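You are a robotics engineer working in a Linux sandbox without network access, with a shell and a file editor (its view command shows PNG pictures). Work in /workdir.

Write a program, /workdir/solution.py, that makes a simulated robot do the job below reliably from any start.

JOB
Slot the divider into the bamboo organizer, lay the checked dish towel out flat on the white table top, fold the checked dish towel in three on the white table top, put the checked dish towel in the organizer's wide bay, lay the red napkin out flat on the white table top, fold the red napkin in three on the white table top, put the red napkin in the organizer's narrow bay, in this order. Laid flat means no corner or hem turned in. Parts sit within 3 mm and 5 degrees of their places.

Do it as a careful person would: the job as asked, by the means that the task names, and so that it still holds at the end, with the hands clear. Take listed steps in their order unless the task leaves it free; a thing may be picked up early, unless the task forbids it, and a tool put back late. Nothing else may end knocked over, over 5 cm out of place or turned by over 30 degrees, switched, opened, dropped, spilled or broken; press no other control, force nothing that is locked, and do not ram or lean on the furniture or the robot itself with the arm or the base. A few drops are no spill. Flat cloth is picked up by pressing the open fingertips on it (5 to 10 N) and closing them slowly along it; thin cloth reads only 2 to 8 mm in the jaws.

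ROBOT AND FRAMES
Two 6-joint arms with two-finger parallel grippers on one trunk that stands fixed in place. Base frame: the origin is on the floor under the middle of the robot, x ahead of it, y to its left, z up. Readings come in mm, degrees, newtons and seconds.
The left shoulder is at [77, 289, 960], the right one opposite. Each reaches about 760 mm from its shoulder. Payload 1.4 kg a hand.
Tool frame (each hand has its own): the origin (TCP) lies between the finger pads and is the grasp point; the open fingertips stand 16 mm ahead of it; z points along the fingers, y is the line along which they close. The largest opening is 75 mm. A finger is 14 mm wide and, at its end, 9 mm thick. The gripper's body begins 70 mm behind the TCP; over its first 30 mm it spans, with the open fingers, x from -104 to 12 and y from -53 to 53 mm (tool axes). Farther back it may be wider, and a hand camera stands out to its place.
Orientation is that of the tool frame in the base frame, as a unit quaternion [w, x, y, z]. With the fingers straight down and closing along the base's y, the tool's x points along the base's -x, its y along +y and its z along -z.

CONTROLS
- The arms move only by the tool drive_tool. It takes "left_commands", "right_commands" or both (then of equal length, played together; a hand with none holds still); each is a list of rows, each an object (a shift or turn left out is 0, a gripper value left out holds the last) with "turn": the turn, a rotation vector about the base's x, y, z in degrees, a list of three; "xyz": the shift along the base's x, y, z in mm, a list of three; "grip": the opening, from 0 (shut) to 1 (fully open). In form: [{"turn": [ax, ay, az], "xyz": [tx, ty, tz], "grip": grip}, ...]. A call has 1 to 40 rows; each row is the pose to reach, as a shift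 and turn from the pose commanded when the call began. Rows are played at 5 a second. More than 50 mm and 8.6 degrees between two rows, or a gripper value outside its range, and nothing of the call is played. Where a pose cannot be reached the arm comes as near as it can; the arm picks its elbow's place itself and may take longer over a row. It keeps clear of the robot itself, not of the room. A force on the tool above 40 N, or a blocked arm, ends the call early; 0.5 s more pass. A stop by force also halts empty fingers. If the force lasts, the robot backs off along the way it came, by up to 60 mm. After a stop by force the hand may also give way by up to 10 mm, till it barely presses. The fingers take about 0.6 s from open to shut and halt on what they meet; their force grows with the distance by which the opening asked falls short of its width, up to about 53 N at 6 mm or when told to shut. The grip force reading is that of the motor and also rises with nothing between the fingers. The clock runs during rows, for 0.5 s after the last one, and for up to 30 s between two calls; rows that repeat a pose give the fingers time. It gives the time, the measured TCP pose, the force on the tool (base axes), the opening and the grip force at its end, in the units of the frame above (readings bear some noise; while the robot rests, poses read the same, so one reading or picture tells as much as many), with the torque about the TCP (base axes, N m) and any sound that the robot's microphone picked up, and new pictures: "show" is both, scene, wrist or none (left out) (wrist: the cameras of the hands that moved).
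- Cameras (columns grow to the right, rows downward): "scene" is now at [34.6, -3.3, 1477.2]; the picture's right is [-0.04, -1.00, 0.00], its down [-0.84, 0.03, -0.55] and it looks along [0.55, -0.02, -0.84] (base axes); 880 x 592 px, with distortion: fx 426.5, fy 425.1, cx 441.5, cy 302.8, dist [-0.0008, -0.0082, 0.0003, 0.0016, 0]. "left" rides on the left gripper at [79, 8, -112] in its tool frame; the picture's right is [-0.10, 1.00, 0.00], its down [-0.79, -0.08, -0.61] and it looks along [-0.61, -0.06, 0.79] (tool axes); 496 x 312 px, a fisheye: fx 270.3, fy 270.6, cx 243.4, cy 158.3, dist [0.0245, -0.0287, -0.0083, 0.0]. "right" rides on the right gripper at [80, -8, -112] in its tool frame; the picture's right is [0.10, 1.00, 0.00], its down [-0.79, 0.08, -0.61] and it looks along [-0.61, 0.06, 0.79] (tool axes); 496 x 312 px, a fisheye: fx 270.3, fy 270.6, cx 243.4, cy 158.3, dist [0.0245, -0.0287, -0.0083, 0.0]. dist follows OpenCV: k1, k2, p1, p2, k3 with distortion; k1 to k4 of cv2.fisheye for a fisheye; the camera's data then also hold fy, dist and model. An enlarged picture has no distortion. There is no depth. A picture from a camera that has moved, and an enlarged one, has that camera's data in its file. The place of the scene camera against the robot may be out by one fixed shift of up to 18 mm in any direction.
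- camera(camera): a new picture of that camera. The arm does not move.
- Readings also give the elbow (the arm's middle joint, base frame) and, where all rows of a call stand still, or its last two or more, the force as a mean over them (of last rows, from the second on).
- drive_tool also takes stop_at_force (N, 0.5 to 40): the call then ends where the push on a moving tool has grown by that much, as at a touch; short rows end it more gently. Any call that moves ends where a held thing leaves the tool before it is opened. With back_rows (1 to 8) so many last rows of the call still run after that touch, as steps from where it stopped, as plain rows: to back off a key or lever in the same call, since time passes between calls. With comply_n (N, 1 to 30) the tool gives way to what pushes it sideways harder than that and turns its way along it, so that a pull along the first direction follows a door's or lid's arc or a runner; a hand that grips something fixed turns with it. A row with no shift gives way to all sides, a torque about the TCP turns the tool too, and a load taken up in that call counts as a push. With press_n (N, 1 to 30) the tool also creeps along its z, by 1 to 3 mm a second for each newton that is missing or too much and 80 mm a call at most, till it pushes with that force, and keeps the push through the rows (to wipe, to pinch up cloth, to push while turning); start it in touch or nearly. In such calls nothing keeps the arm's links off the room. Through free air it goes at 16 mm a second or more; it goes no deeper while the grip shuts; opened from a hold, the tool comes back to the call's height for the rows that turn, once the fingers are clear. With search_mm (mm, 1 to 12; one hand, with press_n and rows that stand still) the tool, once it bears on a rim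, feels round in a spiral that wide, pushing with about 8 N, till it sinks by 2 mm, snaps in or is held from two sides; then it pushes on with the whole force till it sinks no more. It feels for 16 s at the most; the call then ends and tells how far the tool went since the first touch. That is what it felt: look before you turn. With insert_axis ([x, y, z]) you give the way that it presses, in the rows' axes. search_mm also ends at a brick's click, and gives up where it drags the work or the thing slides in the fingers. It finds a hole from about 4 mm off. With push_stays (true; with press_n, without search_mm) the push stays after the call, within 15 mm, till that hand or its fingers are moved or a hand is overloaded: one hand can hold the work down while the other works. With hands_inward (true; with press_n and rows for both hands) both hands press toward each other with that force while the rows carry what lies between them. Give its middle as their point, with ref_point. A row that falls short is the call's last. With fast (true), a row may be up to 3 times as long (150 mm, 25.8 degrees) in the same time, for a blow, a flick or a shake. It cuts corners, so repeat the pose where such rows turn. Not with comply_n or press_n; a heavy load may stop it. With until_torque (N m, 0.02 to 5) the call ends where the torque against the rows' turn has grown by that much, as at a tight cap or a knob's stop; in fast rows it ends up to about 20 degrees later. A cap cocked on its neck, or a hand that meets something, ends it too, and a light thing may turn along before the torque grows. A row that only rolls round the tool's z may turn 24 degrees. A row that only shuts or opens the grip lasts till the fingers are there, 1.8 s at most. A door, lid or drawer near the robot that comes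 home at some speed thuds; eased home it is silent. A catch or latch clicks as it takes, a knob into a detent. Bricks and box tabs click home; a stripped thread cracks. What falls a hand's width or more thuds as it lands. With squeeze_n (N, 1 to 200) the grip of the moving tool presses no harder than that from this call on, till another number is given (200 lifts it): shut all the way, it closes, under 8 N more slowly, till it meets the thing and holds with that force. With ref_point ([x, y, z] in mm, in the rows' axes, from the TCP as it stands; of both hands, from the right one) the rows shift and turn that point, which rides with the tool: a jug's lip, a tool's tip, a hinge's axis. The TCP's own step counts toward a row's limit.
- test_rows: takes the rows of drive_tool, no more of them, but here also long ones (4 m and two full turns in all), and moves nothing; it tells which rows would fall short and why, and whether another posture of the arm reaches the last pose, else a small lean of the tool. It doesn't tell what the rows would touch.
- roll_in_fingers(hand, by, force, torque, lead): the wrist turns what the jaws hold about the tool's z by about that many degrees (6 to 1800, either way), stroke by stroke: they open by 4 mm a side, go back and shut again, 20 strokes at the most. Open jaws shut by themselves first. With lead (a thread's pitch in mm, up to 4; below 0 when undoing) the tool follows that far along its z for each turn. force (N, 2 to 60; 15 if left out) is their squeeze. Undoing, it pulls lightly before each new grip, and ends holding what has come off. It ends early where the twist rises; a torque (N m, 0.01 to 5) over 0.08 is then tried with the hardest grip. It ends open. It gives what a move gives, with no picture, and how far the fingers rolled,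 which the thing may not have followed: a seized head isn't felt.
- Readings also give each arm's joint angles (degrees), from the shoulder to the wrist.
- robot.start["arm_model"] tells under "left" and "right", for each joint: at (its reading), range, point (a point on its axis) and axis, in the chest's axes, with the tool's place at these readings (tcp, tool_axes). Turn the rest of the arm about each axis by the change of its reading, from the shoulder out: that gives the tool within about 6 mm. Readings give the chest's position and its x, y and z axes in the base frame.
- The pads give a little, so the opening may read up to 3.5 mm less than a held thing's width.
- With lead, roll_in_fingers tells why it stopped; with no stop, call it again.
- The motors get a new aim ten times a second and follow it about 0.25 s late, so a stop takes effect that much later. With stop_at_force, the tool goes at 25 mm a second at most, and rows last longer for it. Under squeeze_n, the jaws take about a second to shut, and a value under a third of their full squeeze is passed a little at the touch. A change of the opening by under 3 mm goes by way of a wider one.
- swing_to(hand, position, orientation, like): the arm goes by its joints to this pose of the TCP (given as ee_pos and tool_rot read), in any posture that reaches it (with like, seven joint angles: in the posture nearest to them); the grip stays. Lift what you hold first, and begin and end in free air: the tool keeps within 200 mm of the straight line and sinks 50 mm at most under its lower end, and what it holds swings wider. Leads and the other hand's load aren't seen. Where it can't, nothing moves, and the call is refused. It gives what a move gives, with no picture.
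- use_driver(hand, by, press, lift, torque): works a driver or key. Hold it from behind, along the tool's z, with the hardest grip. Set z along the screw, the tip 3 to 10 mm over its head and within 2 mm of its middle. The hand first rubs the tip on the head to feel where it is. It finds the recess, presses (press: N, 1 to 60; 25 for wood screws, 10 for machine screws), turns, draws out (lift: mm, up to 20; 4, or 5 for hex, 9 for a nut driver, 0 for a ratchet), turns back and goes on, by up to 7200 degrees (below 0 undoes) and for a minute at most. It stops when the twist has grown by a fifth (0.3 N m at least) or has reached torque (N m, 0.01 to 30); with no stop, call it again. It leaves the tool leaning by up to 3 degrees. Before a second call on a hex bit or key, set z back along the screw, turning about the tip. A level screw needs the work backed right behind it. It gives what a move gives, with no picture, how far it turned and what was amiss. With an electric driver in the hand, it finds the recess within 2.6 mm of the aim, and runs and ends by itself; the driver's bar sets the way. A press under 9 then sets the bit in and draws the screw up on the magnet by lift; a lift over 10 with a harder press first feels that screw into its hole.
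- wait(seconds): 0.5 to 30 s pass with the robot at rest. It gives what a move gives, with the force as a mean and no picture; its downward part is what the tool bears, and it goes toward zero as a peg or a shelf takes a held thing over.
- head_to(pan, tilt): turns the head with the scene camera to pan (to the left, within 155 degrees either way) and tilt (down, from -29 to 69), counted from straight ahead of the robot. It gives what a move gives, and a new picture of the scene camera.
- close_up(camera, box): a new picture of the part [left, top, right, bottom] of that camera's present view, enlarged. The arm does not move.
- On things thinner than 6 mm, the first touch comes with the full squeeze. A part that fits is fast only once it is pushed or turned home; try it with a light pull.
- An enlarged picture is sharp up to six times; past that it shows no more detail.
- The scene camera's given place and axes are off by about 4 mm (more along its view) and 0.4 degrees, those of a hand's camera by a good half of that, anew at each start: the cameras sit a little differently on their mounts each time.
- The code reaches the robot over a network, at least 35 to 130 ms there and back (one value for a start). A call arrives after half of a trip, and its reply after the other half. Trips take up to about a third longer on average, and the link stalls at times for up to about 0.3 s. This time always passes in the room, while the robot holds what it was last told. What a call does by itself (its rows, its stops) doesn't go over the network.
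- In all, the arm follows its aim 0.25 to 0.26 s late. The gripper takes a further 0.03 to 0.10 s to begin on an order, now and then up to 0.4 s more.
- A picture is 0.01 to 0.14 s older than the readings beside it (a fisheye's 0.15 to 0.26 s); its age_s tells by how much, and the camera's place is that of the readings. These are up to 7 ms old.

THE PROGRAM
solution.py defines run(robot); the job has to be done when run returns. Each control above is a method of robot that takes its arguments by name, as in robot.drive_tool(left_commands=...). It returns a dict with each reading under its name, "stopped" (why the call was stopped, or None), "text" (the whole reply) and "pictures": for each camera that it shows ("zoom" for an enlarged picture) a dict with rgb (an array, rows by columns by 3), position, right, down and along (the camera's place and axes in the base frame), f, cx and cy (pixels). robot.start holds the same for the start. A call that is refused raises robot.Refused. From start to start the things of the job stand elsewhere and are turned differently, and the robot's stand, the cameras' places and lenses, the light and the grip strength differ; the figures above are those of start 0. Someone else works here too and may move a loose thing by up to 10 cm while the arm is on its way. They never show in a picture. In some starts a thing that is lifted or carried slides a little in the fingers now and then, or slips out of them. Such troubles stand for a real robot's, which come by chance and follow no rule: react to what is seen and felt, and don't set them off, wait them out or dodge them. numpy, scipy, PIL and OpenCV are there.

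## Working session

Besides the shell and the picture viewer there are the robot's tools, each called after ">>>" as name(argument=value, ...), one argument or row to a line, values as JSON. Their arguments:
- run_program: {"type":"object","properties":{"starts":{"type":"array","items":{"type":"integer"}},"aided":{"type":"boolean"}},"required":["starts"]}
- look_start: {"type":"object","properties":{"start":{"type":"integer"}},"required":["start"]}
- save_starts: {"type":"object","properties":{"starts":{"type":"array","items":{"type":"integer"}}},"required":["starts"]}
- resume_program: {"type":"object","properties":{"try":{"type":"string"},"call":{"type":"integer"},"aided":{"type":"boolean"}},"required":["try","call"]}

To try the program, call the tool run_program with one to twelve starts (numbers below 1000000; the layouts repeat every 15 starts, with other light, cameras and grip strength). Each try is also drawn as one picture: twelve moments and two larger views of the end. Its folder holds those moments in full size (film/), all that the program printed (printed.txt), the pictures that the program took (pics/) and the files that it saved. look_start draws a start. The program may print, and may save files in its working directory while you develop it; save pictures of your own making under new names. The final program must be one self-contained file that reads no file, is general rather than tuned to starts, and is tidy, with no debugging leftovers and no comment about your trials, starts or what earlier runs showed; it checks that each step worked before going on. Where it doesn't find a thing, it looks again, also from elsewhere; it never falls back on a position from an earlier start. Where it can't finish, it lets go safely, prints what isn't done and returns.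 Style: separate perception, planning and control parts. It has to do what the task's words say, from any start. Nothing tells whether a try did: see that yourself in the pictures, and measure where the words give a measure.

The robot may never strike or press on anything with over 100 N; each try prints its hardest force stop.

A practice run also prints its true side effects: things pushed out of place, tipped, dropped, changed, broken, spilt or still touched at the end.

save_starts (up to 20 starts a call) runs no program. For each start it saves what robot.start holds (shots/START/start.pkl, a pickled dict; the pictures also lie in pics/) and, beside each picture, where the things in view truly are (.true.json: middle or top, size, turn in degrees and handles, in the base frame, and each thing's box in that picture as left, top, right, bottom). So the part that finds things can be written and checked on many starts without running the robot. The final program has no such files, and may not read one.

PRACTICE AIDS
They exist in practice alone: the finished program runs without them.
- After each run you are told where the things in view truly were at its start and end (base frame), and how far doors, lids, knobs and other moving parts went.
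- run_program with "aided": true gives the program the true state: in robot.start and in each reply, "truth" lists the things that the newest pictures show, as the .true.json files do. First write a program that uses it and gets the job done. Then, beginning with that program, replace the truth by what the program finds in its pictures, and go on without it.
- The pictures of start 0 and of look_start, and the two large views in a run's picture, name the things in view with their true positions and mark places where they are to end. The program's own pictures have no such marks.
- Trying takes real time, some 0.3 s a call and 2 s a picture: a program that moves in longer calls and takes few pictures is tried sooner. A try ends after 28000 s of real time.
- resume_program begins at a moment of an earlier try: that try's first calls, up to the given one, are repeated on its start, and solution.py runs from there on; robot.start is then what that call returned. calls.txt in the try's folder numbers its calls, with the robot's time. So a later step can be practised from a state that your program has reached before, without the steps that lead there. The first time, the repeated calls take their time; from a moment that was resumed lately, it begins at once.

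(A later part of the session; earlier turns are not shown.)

```bash
cd /workdir; ls; wc -l src/*.py dev/*.py; cat src/a_base.py
```

```text
__pycache__
dev
pics
runs
shots
solution.py
src
src_old1
start0
   230 src/a_base.py
   469 src/b_see.py
   233 src/c_plan.py
   193 src/d_ctl.py
   130 src/e_look.py
    84 src/f_div.py
    23 dev/an1.py
    11 dev/an2.py
    13 dev/an3.py
    63 dev/cal.py
    39 dev/cal2.py
    37 dev/cal3.py
    26 dev/cal4.py
    12 dev/cal5.py
    25 dev/cal6.py
     4 dev/cal7.py
    18 dev/cl.py
    84 dev/ctl.py
    82 dev/dbg.py
    30 dev/divreach.py
    32 dev/e1.py
    26 dev/e2.py
    23 dev/e3.py
    37 dev/e4.py
    29 dev/e5.py
    79 dev/e6.py
    23 dev/e7.py
    36 dev/kin.py
   112 dev/lib.py
     6 dev/pl.py
    16 dev/sh.py
    10 dev/sheet.py
    11 dev/t1.py
    10 dev/t10.py
    23 dev/t11.py
    15 dev/t12.py
    18 dev/t13.py
    11 dev/t14.py
    20 dev/t2.py
     7 dev/t20.py
    10 dev/t21.py
    14 dev/t22.py
    14 dev/t3.py
    24 dev/t4.py
    11 dev/t5.py
    27 dev/t6.py
    18 dev/t7.py
    22 dev/t8.py
    15 dev/t9.py
    70 dev/x1.py
    30 dev/x10.py
    27 dev/x11.py
    72 dev/x12.py
   127 dev/x2.py
   122 dev/x3.py
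    34 dev/x4.py
    15 dev/x5.py
    74 dev/x6.py
    86 dev/x7.py
    14 dev/x8.py
    10 dev/x9.py
     4 dev/y1.py
  3190 total
"""Slot the divider into the organizer, then flatten, fold in three and stow the towel and the napkin.

Parts: geometry, the arm model, perception, planning, control, and the job that ties them together.
Lengths are in mm, angles in degrees, forces in newtons, all in the base frame.
"""
import re
from dataclasses import dataclass, replace
from itertools import combinations, permutations, product, takewhile

import cv2
import numpy as np
from scipy import ndimage, optimize
from scipy.spatial.transform import Rotation

SIDE = {"left": 1.0, "right": -1.0}
OTHER = {"left": "right", "right": "left"}
UP = np.array([0.0, 0.0, 1.0])


class Setback(Exception):
    """A step did not work; the caller may look again and retry."""


# ---------------------------------------------------------------------------------------------
# Geometry
# ---------------------------------------------------------------------------------------------

def norm(v):
    return np.linalg.norm(v, axis=-1)


def unit(v):
    v = np.asarray(v, float)
    return v / np.maximum(norm(v), 1e-9)[..., None]


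def heading(angle):
    """The level unit vector (x, y) with this bearing."""
    return np.array([np.cos(np.radians(angle)), np.sin(np.radians(angle))])


def bearing(v):
    return np.degrees(np.arctan2(v[1], v[0]))


def wrap(angle, period=360.0):
    return (angle + period / 2) % period - period / 2


def leftward(v):
    return np.array([-v[1], v[0]])


def at_height(xy, z):
    return np.array([xy[0], xy[1], z], float)


def turn(axis, angle):
    return Rotation.from_rotvec(unit(axis) * angle, degrees=True).as_matrix()


def turn_between(start, end):
    """The rotation vector that takes one orientation to another."""
    return Rotation.from_matrix(end @ start.T).as_rotvec(degrees=True)


# ---------------------------------------------------------------------------------------------
# Arm model
# ---------------------------------------------------------------------------------------------

FINGER_REACH = 16.0
FULL_OPENING = 75.0
FOOT = {hand: np.array([60.0, 300.0 * side, 960.0]) for hand, side in SIDE.items()}
SHOULDER_OFFSET, UPPER_ARM, FOREARM, FOREARM_KINK, WRIST_LINK = 20.0, 264.0, 252.3, 13.8, 74.1
STAND_FRONT, STAND_TOP = 162.0, 850.0
WRIST_TO_TCP = np.array([44.0, 0.0, 166.3])
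JOINT_LOW = np.array([-148.0, -88.0, 28.0, -88.0, 2.0, -118.0])
JOINT_HIGH = np.array([173.0, 118.0, 175.0, 84.0, 178.0, 118.0])
# Balls (x, y, z, radius in the tool frame) that cover the fingers, the gripper and its camera.
HAND_BALLS = np.array([
    [0, 0, 0, 18], [-8, 0, -32, 32], [-20, 25, -78, 36], [-20, -25, -78, 36], [-72, 22, -85, 36],
    [-72, -22, -85, 36], [-44, 0, -128, 38], [35, 0, -105, 18], [82, 0, -114, 22]], float)
# A finger's outline: height over the tip, reach toward the tool's -x, thickness.
FINGER_OUTLINE = np.array([[0, 7, 4], [10, 15, 6], [20, 23, 8], [30, 32, 12], [40, 41, 16], [48, 49, 20],
                           [55, 60, 23], [62, 77, 26], [68, 100, 28]], float)


@dataclass
class Pose:
    """A hand's fingertip point and tool orientation."""
    tip: np.ndarray
    rot: np.ndarray

    @property
    def tcp(self):
        return self.tip - FINGER_REACH * self.rot[:, 2]

    def shifted(self, shift):
        return Pose(self.tip + shift, self.rot)

    def turned(self, axis, angle):
        return Pose(self.tip, turn(axis, angle) @ self.rot)

    def toward(self, other, share):
        part = Rotation.from_rotvec(turn_between(self.rot, other.rot) * share, degrees=True)
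        return Pose(self.tip + (other.tip - self.tip) * share, part.as_matrix() @ self.rot)


def pointing(yaw=0.0, pitch=0.0, roll=0.0):
    """Fingers down, facing `yaw`; `pitch` swings them that way and `roll` to its left."""
    facing = Rotation.from_euler("ZXY", [yaw, roll, -pitch], degrees=True)
    return facing.as_matrix() @ np.diag([-1.0, 1.0, -1.0])


def azimuth(hand, point):
    return bearing(np.asarray(point)[:2] - FOOT[hand][:2])


def posture(hand, pose):
    """Joint angles and link points for a pose, or None where the arm is too short."""
    wrist = pose.tcp - pose.rot @ WRIST_TO_TCP
    swing = azimuth(hand, wrist)
    out, across = at_height(heading(swing), 0), at_height(heading(swing + 90), 0)
    fingers = pose.rot[:, 2]
    dip = np.arctan2(fingers @ out, fingers[2]) % (2 * np.pi)
    along = np.sin(dip) * out + np.cos(dip) * UP
    front = np.sin(dip) * UP - np.cos(dip) * out
    shoulder, knuckle = FOOT[hand] + SHOULDER_OFFSET * out, wrist - WRIST_LINK * along
    span = knuckle - shoulder
    cosine = (span @ span - UPPER_ARM ** 2 - FOREARM ** 2) / (2 * UPPER_ARM * FOREARM)
    if abs(cosine) > 1:
        return None
    bend = np.arccos(cosine)
    lift = np.arctan2(span @ out, span[2]) - np.arctan2(FOREARM * np.sin(bend), UPPER_ARM + FOREARM * cosine)
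    elbow = shoulder + UPPER_ARM * (np.sin(lift) * out + np.cos(lift) * UP)
    angles = np.degrees([0, lift, bend, dip - lift - bend, np.arccos(np.clip(fingers @ across, -1, 1)),
                         np.arctan2(pose.rot[:, 1] @ front, -pose.rot[:, 0] @ front)])
    angles += [-SIDE[hand] * swing, 0, FOREARM_KINK, -FOREARM_KINK, 0, 0]
    over = np.cos(lift + bend) * -out + np.sin(lift + bend) * UP
    return angles, (shoulder, elbow, elbow + 55 * over, knuckle, wrist, front)


def joint_room(hand, pose):
    """Degrees left to the nearest joint limit; negative where the pose is out of reach."""
    found = posture(hand, pose)
    return -99.0 if found is None else min((found[0] - JOINT_LOW).min(), (JOINT_HIGH - found[0]).min())


def stand_room(pose):
    """How far the hand's camera keeps from the crossbar of the robot's stand."""
    x, _, z = pose.tcp + pose.rot @ HAND_BALLS[-1, :3]
    return max(x - STAND_FRONT, z - STAND_TOP) - HAND_BALLS[-1, 3]


def within_reach(hand, pose, room=3.0):
    """The pose with the fingers leant just as far as the stand and the arm's length need."""
    for _ in range(30):
        if stand_room(pose) > 3:
            break
        pose = pose.turned([0, 1, 0], 1.0)
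    axis = at_height(heading(azimuth(hand, pose.tip) - 90), 0)
    for lean in np.arange(0.0, 80.0, 1.5):
        leant = pose.turned(axis, lean)
        if joint_room(hand, leant) >= room:
            return leant
    return pose


def hand_balls(pose):
    return np.c_[pose.tcp + HAND_BALLS[:, :3] @ pose.rot.T, HAND_BALLS[:, 3]]


def hand_points(pose, opening):
    """Points on the outline of the fingers and on the camera's underside."""
    points = [[x, way * (opening / 2 + thickness), -height] for height, reach, thickness in FINGER_OUTLINE
              for x in (7, -reach / 2, -reach) for way in (-1, 1)]
    points += [[x, y, z] for x, z in ((82, -122), (99, -139)) for y in (-22, 22)]
    return pose.tip + np.array(points) @ pose.rot.T


def arm_balls(hand, pose):
    """Balls (x, y, z, radius) that cover the whole arm."""
    found = posture(hand, pose)
    if found is None:
        return hand_balls(pose)
    shoulder, elbow, crest, knuckle, wrist, front = found[1]
    links = [(shoulder, elbow, 46, 6), (crest, knuckle, 46, 6), (wrist, wrist + 72 * front, 36, 3)]
    balls = [np.c_[np.linspace(a, b, count), np.full(count, radius)] for a, b, radius, count in links]
    return np.vstack(balls + [hand_balls(pose)])


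def gap_between(first, second):
    """The least distance between two sets of balls."""
    return (norm(first[:, None, :3] - second[None, :, :3]) - first[:, None, 3] - second[None, :, 3]).min()


def arm_gap(poses):
    return gap_between(*(arm_balls(hand, poses[hand]) for hand in SIDE))


class ArmErrors:
    """How a hand's true pose, in the frame that the scene camera measures in, differs from its reading.

    The model is an offset for each joint, a shift of the whole arm and a shift of the hand.
    """
    SPREAD = np.array([1.0, 1.0, 1.0, 3.0, 2.5, 4.0, 10.0, 10.0, 10.0, 2.0, 2.0, 2.0])

    def __init__(self, hand):
        self.hand = hand
        self.values = np.zeros(len(self.SPREAD))
        self.trim = np.zeros(3)
        self.roll = 0.0

    def effects(self, pose):
        """The shift and turn of the fingertips for a unit of each model value."""
        shoulder, elbow, _, knuckle, wrist, front = posture(self.hand, within_reach(self.hand, pose, -20))[1]
        across = at_height(heading(azimuth(self.hand, wrist) + 90), 0)
        joints = [(FOOT[self.hand], UP), (shoulder, across), (elbow, across), (knuckle, across),
                  (wrist, front), (wrist, pose.rot[:, 2])]
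        turning = [np.r_[np.radians(np.cross(axis, pose.tip - point)), axis] for point, axis in joints]
        return np.c_[np.transpose(turning), np.eye(6, 3), np.eye(6, 3) @ pose.rot]

    def correct(self, pose, sign=1.0):
        """The true pose for a reading; with sign -1, the reading for a true pose."""
        error = self.effects(pose) @ self.values + np.r_[self.trim, self.roll * pose.rot[:, 0]]
        return displaced(pose, sign * error)


def displaced(pose, error):
    return Pose(pose.tip + error[:3], Rotation.from_rotvec(error[3:], degrees=True).as_matrix() @ pose.rot)
```

```bash
cd /workdir; cat src/b_see.py
```

```text
# ---------------------------------------------------------------------------------------------
# The things of the job
# ---------------------------------------------------------------------------------------------

ORGANIZER_SIZE = np.array([314.0, 298.0, 45.0])
ORGANIZER_WALL, ORGANIZER_FLOOR, SLOT_OFFSET = 7.0, 5.0, 23.0
DIVIDER_SIZE = np.array([298.0, 8.0, 52.0])
REST_SIZE = np.array([140.0, 44.0, 22.0])
REST_FLOOR = 6.0
TABLE_HEIGHT, TABLE_FACE = 740.0, 18.5


@dataclass(frozen=True)
class Cloth:
    name: str
    length: float
    width: float
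    checked: bool
    wide_bay: bool


TOWEL = Cloth("checked dish towel", 382.0, 262.0, True, True)
NAPKIN = Cloth("red napkin", 243.0, 243.0, False, False)


@dataclass
class Box:
    centre: np.ndarray
    rot: np.ndarray
    size: np.ndarray

    SIGNS = np.array([[i, j, k] for i in (-1, 1) for j in (-1, 1) for k in (-1, 1)])
    EDGES = np.array([(a, b) for a, b in combinations(range(8), 2) if a ^ b in (1, 2, 4)])

    @classmethod
    def standing(cls, xy, foot, yaw, size):
        return cls(at_height(xy, foot + size[2] / 2), turn(UP, yaw), size)

    @property
    def yaw(self):
        return bearing(self.rot[:, 0])

    @property
    def foot(self):
        return self.centre[2] - self.size[2] / 2

    def point(self, local):
        return self.centre + np.asarray(local, float) @ self.rot.T

    def moved(self, shift, pitch=0.0, yaw=0.0):
        """The box shifted along its own axes and turned about them."""
        return Box(self.point(shift), self.rot @ turn([0, 1, 0], pitch) @ turn(UP, yaw), self.size)

    def corners(self):
        return self.point(self.SIGNS * self.size / 2)

    def distance(self, points):
        return norm(np.maximum(np.abs((points - self.centre) @ self.rot) - self.size / 2, 0))

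    def outside(self, origin, rays):
        """The angle (radians) by which each ray from the origin passes outside the box's silhouette."""
        corners = unit(self.corners() - origin)
        planes = unit(np.cross(corners[self.EDGES[:, 0]], corners[self.EDGES[:, 1]]))
        sides = planes @ corners.T
        planes = np.vstack([planes[sides.max(1) < 1e-7], -planes[sides.min(1) > -1e-7]])
        return (rays @ planes.T).max(1)


# ---------------------------------------------------------------------------------------------
# Perception
# ---------------------------------------------------------------------------------------------

class Picture:
    """A camera's picture with its optics, and its colours measured against the white table."""

    def __init__(self, data):
        self.origin = np.array(data["position"], float)
        self.axes = np.array([data["right"], data["down"], data["along"]], float)
        self.focal = data["f"]
        self.matrix = np.array([[data["f"], 0, data["cx"]], [0, data.get("fy", data["f"]), data["cy"]], [0, 0, 1.0]])
        self.distortion = np.array(data.get("dist", np.zeros(5)), float)
        self.lens = cv2.fisheye if data.get("model") == "fisheye" else cv2
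        self.rgb = cv2.GaussianBlur(np.asarray(data["rgb"], np.float32), (0, 0), 0.8)
        logs = np.log(self.rgb + 4)
        blue = logs[..., 2][self.rgb.max(2) < 250]
        low, high = np.percentile(blue, [85, 97])
        logs -= np.median(logs[(logs[..., 2] >= low) & (logs[..., 2] <= high)], axis=0)
        self.warm, self.red, self.light = logs[..., 0] - logs[..., 2], logs[..., 0] - logs[..., 1], logs.mean(2)

    def remount(self, read, true):
        """Put a hand's camera where it is with the hand at `true` rather than at `read`."""
        change = true.rot @ read.rot.T
        self.origin = true.tip + change @ (self.origin - read.tip)
        self.axes = self.axes @ change.T
        return self

    def project(self, points):
        local = ((np.reshape(points, (-1, 3)) - self.origin) @ self.axes.T)
        local[:, 2] = np.maximum(local[:, 2], 1e-3)
        pixels = self.lens.projectPoints(local[:, None], np.zeros(3), np.zeros(3), self.matrix, self.distortion)[0]
        return pixels.reshape(np.shape(points)[:-1] + (2,))

    def rays(self, pixels):
        flat = self.lens.undistortPoints(np.array(pixels, float).reshape(-1, 1, 2), self.matrix, self.distortion)[:, 0]
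        return unit(np.c_[flat, np.ones(len(flat))] @ self.axes)

    @staticmethod
    def sample(layer, pixels):
        return ndimage.map_coordinates(layer, [pixels[..., 1], pixels[..., 0]], order=1, cval=np.nan)

    def wood(self):
        return (self.warm > 0.45) & (self.red < 0.62 * self.warm) & (self.light > -1.9)


class TopView:
    """A picture redrawn as seen from above on a level plane: rows run along x, columns along y."""

    def __init__(self, picture, low, high, level, step=1.0):
        self.low, self.step = np.floor(np.asarray(low, float)[:2]), step
        xs, ys = (np.arange(self.low[i], high[i], step) for i in (0, 1))
        self.points = np.dstack(np.meshgrid(xs, ys, indexing="ij") + (np.full((len(xs), len(ys)), level),))
        pixels = picture.project(self.points)
        layers = [picture.sample(layer, pixels) for layer in (picture.warm, picture.red, picture.light)]
        self.seen = np.isfinite(layers[0])
        self.warm, self.red, self.light = (np.nan_to_num(layer).astype(np.float32) for layer in layers)
        self.wood = (self.warm > 0.45) & (self.red < 0.62 * self.warm) & (self.light > -1.9)

    def disc(self, radius):
        size = 2 * int(round(radius / self.step)) + 1
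        return cv2.getStructuringElement(cv2.MORPH_ELLIPSE, (size, size))

    def morph(self, mask, operation, radius):
        pad = int(radius / self.step) + 2
        done = cv2.morphologyEx(np.pad(mask, pad).astype(np.uint8), operation, self.disc(radius))
        return done[pad:-pad, pad:-pad] > 0

    def outlines(self, mask, least_area):
        """Counter-clockwise outlines of the mask's patches, the largest first."""
        found = cv2.findContours(mask.astype(np.uint8), cv2.RETR_EXTERNAL, cv2.CHAIN_APPROX_NONE)[0]
        lines = [self.low + self.step * contour[:, 0, ::-1] for contour in found]
        lines = [line if area(line) > 0 else line[::-1] for line in lines if abs(area(line)) >= least_area]
        return sorted(lines, key=area, reverse=True)

    def dye(self, cloth):
        """From 0 to 1, how strongly each cell shows the cloth's colour."""
        return np.clip(-self.warm / 0.6 if cloth.checked else (self.red - 0.55 * np.clip(self.warm, 0, 0.9)) / 0.5, 0, 1)

    def cloth_mask(self, cloth):
        dye = self.dye(cloth)
        if not cloth.checked:
            return self.morph(self.morph(dye > 0.5, cv2.MORPH_CLOSE, 4 + self.step), cv2.MORPH_OPEN, 1)
        blue = self.morph((dye > 0.75) & (self.light < -0.5), cv2.MORPH_OPEN, 1)
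        tinged = (dye > 0.22) & (self.light < -0.2) & self.morph(blue, cv2.MORPH_DILATE, 20)
        return self.morph(self.morph(tinged, cv2.MORPH_CLOSE, 13), cv2.MORPH_OPEN, 1)


def area(line):
    return 0.5 * np.sum(line[:, 0] * np.roll(line[:, 1], -1) - line[:, 1] * np.roll(line[:, 0], -1))


def least_rectangle(points):
    """Centre, side lengths (the longer first) and bearing of the longer side."""
    centre, sides, angle = cv2.minAreaRect(np.asarray(points, np.float32))
    return np.array(centre), np.sort(sides)[::-1], wrap(angle + (0 if sides[0] >= sides[1] else 90), 180)


def robust_fit(misses, guess, spread, scales, firm=lambda values: [], start=None):
    """The values near `guess` that make most of `misses(values)` and all of `firm(values)` small."""
    guess = np.asarray(guess, float)
    values = guess if start is None else start
    for scale in scales:
        def cost(trial):
            miss = misses(trial) / scale
            return np.r_[0.5 * np.sign(miss) * np.sqrt(np.log1p(miss ** 2)), (trial - guess) / spread, firm(trial)]
        values = optimize.least_squares(cost, values, x_scale=spread, xtol=1e-4, ftol=1e-4, max_nfev=30).x
    return values


def wood_patches(view, eye, least_radius, apart_from=None):
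    """Centre, sides and bearing of each wooden patch that lies wholly in the view, the largest first."""
    wood = ndimage.binary_fill_holes(view.wood)
    if apart_from:
        wood &= apart_from.outside(eye, unit(view.points.reshape(-1, 3) - eye)).reshape(wood.shape) > 0.006
    lines = view.outlines(view.morph(wood, cv2.MORPH_OPEN, least_radius), 3000)
    patches = [least_rectangle(line) for line in lines if line[:, 1].max() < view.points[0, -1, 1] - view.step]
    return [(centre - 0.03 * (centre - eye[:2]), sides, yaw) for centre, sides, yaw in patches]


def wood_edge_rays(picture):
    """Rays through the edges where wood stands against the white table."""
    wood = picture.wood()
    found = cv2.findContours(wood.astype(np.uint8), cv2.RETR_LIST, cv2.CHAIN_APPROX_NONE)[0]
    cells = np.vstack([np.zeros((1, 2), int)] + [contour[::3, 0] for contour in found if len(contour) > 30])
    slope = np.gradient(cv2.GaussianBlur(wood.astype(np.float32), (0, 0), 2.5))
    outward = -unit(np.c_[slope[1][cells[:, 1], cells[:, 0]], slope[0][cells[:, 1], cells[:, 0]]])
    steps = np.linspace(-4, 4, 17)
    across = cells[:, None] + outward[:, None] * steps[:, None]
    blue, warm, light = (picture.sample(layer, across) for layer in (picture.rgb[..., 2], picture.warm, picture.light))
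    clear = np.isfinite(blue).all(1) & (np.abs(warm[:, -1]) < 0.3) & (light[:, -1] > -1.0) & (blue[:, -1] > 1.5 * blue[:, 0])
    clear[0] = False
    rise = np.clip(np.diff(blue[clear]), 0, None) ** 3
    offset = rise @ (steps[1:] + steps[:-1]) / 2 / rise.sum(1)
    return picture.rays(cells[clear] + outward[clear] * offset[:, None]) if clear.any() else np.zeros((0, 3))


def shade_edge_rays(picture, box):
    """Rays through the edges within wood that run like the box's silhouette, with the lighter side inward."""
    down, right = (ndimage.gaussian_filter(picture.light, 1.2, order=order) for order in ((1, 0), (0, 1)))
    edges = cv2.Canny(*((1000 * slope).astype(np.int16) for slope in (right, down)), 7, 12, L2gradient=True)
    rows, columns = np.nonzero((edges > 0) & ndimage.binary_erosion(picture.wood(), iterations=3))
    cells, lighter = np.c_[columns, rows][::3], unit(np.c_[right[rows, columns], down[rows, columns]])[::3]
    if not len(cells):
        return np.zeros((0, 3))
    rays = picture.rays(cells)
    inward = box.outside(picture.origin, rays) - box.outside(picture.origin, picture.rays(cells + lighter))
    return rays[inward * picture.focal > 0.75]


def fit_boxes(picture, boxes_for, guess, spread, gate, against_wood=False):
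    """Fit boxes to the wood's outline; gives the values and the length of outline (mm) that agrees.

    Only edges within `gate` mm of the first guess's silhouette count.
    """
    rays = wood_edge_rays(picture)
    if against_wood:
        rays = np.vstack([rays, shade_edge_rays(picture, boxes_for(guess)[0])])
    distance = norm(boxes_for(guess)[0].centre - picture.origin)

    def misses(values):
        return distance * np.min([box.outside(picture.origin, rays) for box in boxes_for(values)], axis=0)

    rays = rays[np.abs(misses(guess)) < gate]
    if len(rays) < 20:
        return np.asarray(guess, float), 0.0
    values = robust_fit(misses, guess, np.asarray(spread, float), (gate / 3, 2.0, 0.7))
    return values, np.sum(np.abs(misses(values)) < 1.5) * 3 * distance / picture.focal


def front_edge(view):
    """The x of the table's front edge, which the camera sees with the board's face below it."""
    profile = np.median(view.light[:, np.abs(view.points[0, :, 1]) < 300], axis=1)
    last_dark = np.nonzero(profile[:int(200 / view.step)] < -0.45)[0]
    if not len(last_dark):
        raise Setback("the table's front edge is not in view")
    return view.points[last_dark[-1], 0, 0] + TABLE_FACE


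def slot_side(picture, organizer):
    """1 or -1: to which side of the organizer's middle the slot's ribs stand on its far wall."""
    def ribbing(side):
        across, height = np.meshgrid(side * SLOT_OFFSET + np.arange(-16.0, 16.0), np.arange(-8.0, 16.0, 2))
        wall = np.full(across.shape, ORGANIZER_SIZE[0] / 2 - ORGANIZER_WALL - 5)
        light = picture.sample(picture.light, picture.project(organizer.point(np.dstack([wall, across, height]))))
        return np.nanmean(np.abs(np.diff(np.nanmean(light, axis=0))))
    return max((1, -1), key=ribbing)


def divider_in_rest(values, level):
    """The divider and its rest for their place, their yaw and how far the rest is off the divider's middle."""
    x, y, yaw, slid = values
    return [Box.standing([x, y], level + REST_FLOOR, yaw, DIVIDER_SIZE),
            Box.standing([x, y] + heading(yaw) * slid, level, yaw, REST_SIZE)]


def fit_divider(picture, guess, gate):
    """The upright divider near a guess, also against wood; gives its box and the length of outline that agrees."""
    def boxes_for(values):
        return [guess.moved(values[:3], *values[3:])]

    values, agreeing = fit_boxes(picture, boxes_for, np.zeros(5), [8, 1.0, 0.2, 0.1, 0.4], gate, against_wood=True)
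    return boxes_for(values)[0], agreeing


def fit_arm_errors(errors, views, touches, organizer):
    """Set an arm's error model from (read pose, picture) views of the organizer and read poses on the table."""
    sights = []
    for pose, picture in views:
        rays = wood_edge_rays(picture)
        near = np.abs(organizer.outside(picture.origin, rays)) < 0.2
        sights.append((pose, errors.effects(pose), (picture.origin - pose.tip) @ pose.rot, rays[near] @ pose.rot))

    def misses(values):
        angles = []
        for pose, effects, origin, rays in sights:
            true = displaced(pose, effects @ values)
            angles.append(organizer.outside(true.tip + true.rot @ origin, rays @ true.rot.T))
        return np.degrees(np.concatenate(angles))

    def agreement(values, scale):
        return np.sum(np.exp(-(misses(values) / scale) ** 2))

    heights = [(pose.tip[2] - organizer.foot, errors.effects(pose)[2]) for pose in touches]
    twists = [np.r_[0, 0, 0, wrist, np.zeros(6)] for wrist in product(np.arange(-7.5, 8.0, 2.5), repeat=3)]
    starts = [errors.values] + ([] if touches else sorted(twists, key=lambda values: -agreement(values, 1.5))[:4])
    fits = [robust_fit(misses, np.zeros(len(errors.SPREAD)), errors.SPREAD, (1.5, 0.6, 0.3),
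                       lambda trial: [3 * (height + effect @ trial) for height, effect in heights], start)
            for start in starts]
    values = max(fits, key=lambda fit: agreement(fit, 0.4))
    if agreement(values, 0.4) < 250:
        raise Setback(f"the {errors.hand} hand's camera does not see enough of the organizer")
    errors.values = values


@dataclass
class Corner:
    point: np.ndarray
    outward: np.ndarray
    edges: tuple
    flaw: float
    place: float


def resampled(line):
    """A closed outline, lightly smoothed, with a point every mm."""
    line = ndimage.gaussian_filter1d(line.astype(float), 1.0, axis=0, mode="wrap")
    run = np.r_[0, np.cumsum(norm(np.roll(line, -1, 0) - line))]
    marks = np.arange(0, run[-1], 1.0)
    return np.c_[tuple(np.interp(marks, run, np.r_[line[:, i], line[0, i]]) for i in (0, 1))]


def find_corners(line, reach=30):
    """Places where two straight stretches of the outline meet at about a right angle."""
    before, after = unit(np.roll(line, 20, 0) - line), unit(np.roll(line, -20, 0) - line)
    convex = after[:, 0] * before[:, 1] - after[:, 1] * before[:, 0] > 0
    bend = np.where(convex, 180 - np.degrees(np.arccos(np.clip(np.sum(before * after, 1), -1, 1))), 0)
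    corners = []
    for i in np.nonzero((bend > 45) & (bend == ndimage.maximum_filter1d(bend, 31, mode="wrap")))[0]:
        middles, edges, wobble = [], [], 0.0
        for way in (-1, 1):
            stretch = line[(i + way * np.arange(5, reach)) % len(line)]
            middles.append(stretch.mean(0))
            along = np.linalg.svd(stretch - middles[-1], full_matrices=False)[2][0]
            edges.append(along * np.sign(along @ (stretch[-1] - stretch[0])))
            wobble += np.std((stretch - middles[-1]) @ leftward(along))
        angle = np.degrees(np.arccos(np.clip(edges[0] @ edges[1], -1, 1)))
        if not 40 < angle < 135:
            continue
        point = middles[0] + edges[0] * np.linalg.solve(np.c_[edges[0], -edges[1]], middles[1] - middles[0])[0]
        blunt = norm(line - point).min()
        flaw = abs(angle - 90) / 12 + wobble / 1.2 + max(blunt - 2, 0) / 2.5
        corners.append(Corner(point if blunt < 5 else line[i], -unit(edges[0] + edges[1]), tuple(edges), flaw, i / len(line)))
    return corners


@dataclass
class Sheet:
    """A rectangle on the table: `depth` long away from the robot (`ahead`), `span` long to the left (`across`)."""
    centre: np.ndarray
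    yaw: float
    depth: float
    span: float

    SIGNS = ((-1, -1), (1, -1), (1, 1), (-1, 1))

    @classmethod
    def along(cls, line):
        """The rectangle that an outline follows for the most part."""
        centre, _, yaw = least_rectangle(line)
        yaw = wrap(yaw, 90)
        for _ in range(3):
            axes = np.array([heading(yaw), heading(yaw + 90)])
            local = (line - centre) @ axes.T
            half = np.percentile(np.abs(local), 90, axis=0)
            offsets, slopes, weights = np.zeros((2, 2)), [], []
            for axis, (end, sign) in product((0, 1), enumerate((-1, 1))):
                side = local[(sign * local[:, axis] > 0) & (np.abs(local[:, 1 - axis]) < 0.75 * half[1 - axis])]
                slope, offsets[axis, end] = np.polyfit(side[:, 1 - axis], side[:, axis], 1) if len(side) > 9 else (0, 0)
                slopes.append(slope if axis else -slope)
                weights.append(half[1 - axis] ** 2)
            centre = centre + offsets.mean(1) @ axes
            yaw += np.degrees(np.average(slopes, weights=weights))
        return cls(centre, yaw, *(offsets[:, 1] - offsets[:, 0]))

    @property
    def ahead(self):
        return heading(self.yaw)

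    @property
    def across(self):
        return heading(self.yaw + 90)

    def point(self, ahead, across):
        return self.centre + ahead * self.ahead + across * self.across

    def corners(self):
        return np.array([self.point(ahead * self.depth / 2, across * self.span / 2) for ahead, across in self.SIGNS])

    def beyond(self, points):
        """How far each point lies outside the rectangle; negative inside."""
        local = (points - self.centre) @ np.c_[self.ahead, self.across]
        return (np.abs(local) - [self.depth / 2, self.span / 2]).max(-1)


def signed_depth(line, point):
    """How far inside a closed line a point lies; negative outside."""
    return cv2.pointPolygonTest(np.asarray(line, np.float32), tuple(map(float, point[:2])), True)


class Sighting:
    """A cloth as the scene camera sees it."""

    def __init__(self, cloth, view, line):
        self.cloth, self.view = cloth, view
        self.line = resampled(line)
        self.cover = area(self.line) / (cloth.length * cloth.width)
        self.middle = self.line.mean(0)
        self.sheet = Sheet.along(self.line)
        self.corners = find_corners(self.line)

    def depth(self, point):
        return signed_depth(self.line, point)

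    def inset(self, point, inward, depth):
        """The place on the line through `point` that lies this deep inside the outline."""
        places = point + np.arange(-25.0, 45.0)[:, None] * inward
        return next((place for place in places if self.depth(place) >= depth), point + depth * inward)

    def own_corners(self):
        """The cloth's four corners, in the sheet's order; None where one is missing or blunt."""
        sharp = [corner.point for corner in self.corners if corner.flaw < 3.5]
        found = [min(sharp, key=lambda point: norm(point - place), default=np.zeros(2)) for place in self.sheet.corners()]
        return np.array(found) if norm(found - self.sheet.corners()).max() < 25 else None

    def slack(self):
        """By how many mm the cloth falls short of lying flat: a hump, a pleat or a turned hem shortens it."""
        corners = self.own_corners()
        if corners is None:
            return np.inf
        sizes = np.array([self.cloth.width, self.cloth.length])
        short = np.r_[np.tile(sizes, 2) - norm(np.roll(corners, -1, 0) - corners), sizes - [self.sheet.depth, self.sheet.span]]
        return max(short.max(), max(abs(signed_depth(corners, point)) for point in self.line[::3]) - 2)

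    def fold_error(self):
        """By how many mm the outline differs from that of the cloth folded in three."""
        strip = Sheet(self.sheet.centre, self.sheet.yaw, self.cloth.width + 4, self.cloth.length / 3 + 2)
        return max(abs(self.sheet.span - strip.span), abs(self.sheet.depth - strip.depth), strip.beyond(self.line).max())


def hidden_by_fingers(points, origin, pose, opening):
    """Which points the hand's own fingers hide from its camera."""
    eye, local = (origin - pose.tip) @ pose.rot, (points - pose.tip) @ pose.rot
    share = (eye[0] - 4) / np.maximum(eye[0] - local[..., 0], 1e-3)
    crossing = eye + (local - eye) * share[..., None]
    height, aside = -crossing[..., 2], np.abs(crossing[..., 1])
    return (height > 55) | ((height > -4) & (aside < opening / 2 + 9 + 0.6 * height))


def match_views(sighting, picture, pose, opening, spot, level, reach=24):
    """By how much the hand's camera sees the cloth round `spot` shifted, and how well it matches."""
    half = 60
    close = TopView(picture, np.floor(spot) - half, np.floor(spot) + half + 0.5, level)
    foreign = close.morph(close.wood | ((close.light < -1.1) & (close.dye(sighting.cloth) < 0.3)), cv2.MORPH_DILATE, 3)
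    usable = close.seen & ~foreign & ~hidden_by_fingers(close.points, picture.origin, pose, opening)
    weight = (usable * np.exp(-norm(close.points[..., :2] - spot) ** 2 / (2 * 30.0 ** 2))).astype(np.float32)
    weight /= max(weight.sum(), 1e-6)
    patch = cv2.GaussianBlur(close.dye(sighting.cloth), (0, 0), 1.5)
    patch -= np.sum(weight * patch)
    first = np.round(close.low - sighting.view.low).astype(int) - reach
    size = 2 * (half + reach) + 1
    known = cv2.warpAffine(cv2.GaussianBlur(sighting.view.dye(sighting.cloth), (0, 0), 1.5),
                           np.array([[1.0, 0, -first[1]], [0, 1.0, -first[0]]]), (size, size))
    mean, square, joint = (cv2.matchTemplate(a, b, cv2.TM_CCORR)
                             for a, b in ((known, weight), (known ** 2, weight), (known, weight * patch)))
    likeness = joint / np.sqrt((square - mean ** 2 + 1e-3) * (np.sum(weight * patch ** 2) + 1e-3))
    shifts = reach - np.dstack(np.mgrid[:2 * reach + 1, :2 * reach + 1])
    best = np.unravel_index(np.argmax(likeness - 0.06 * (norm(shifts) / reach) ** 2), likeness.shape)
    return shifts[best].astype(float), float(likeness[best])
```

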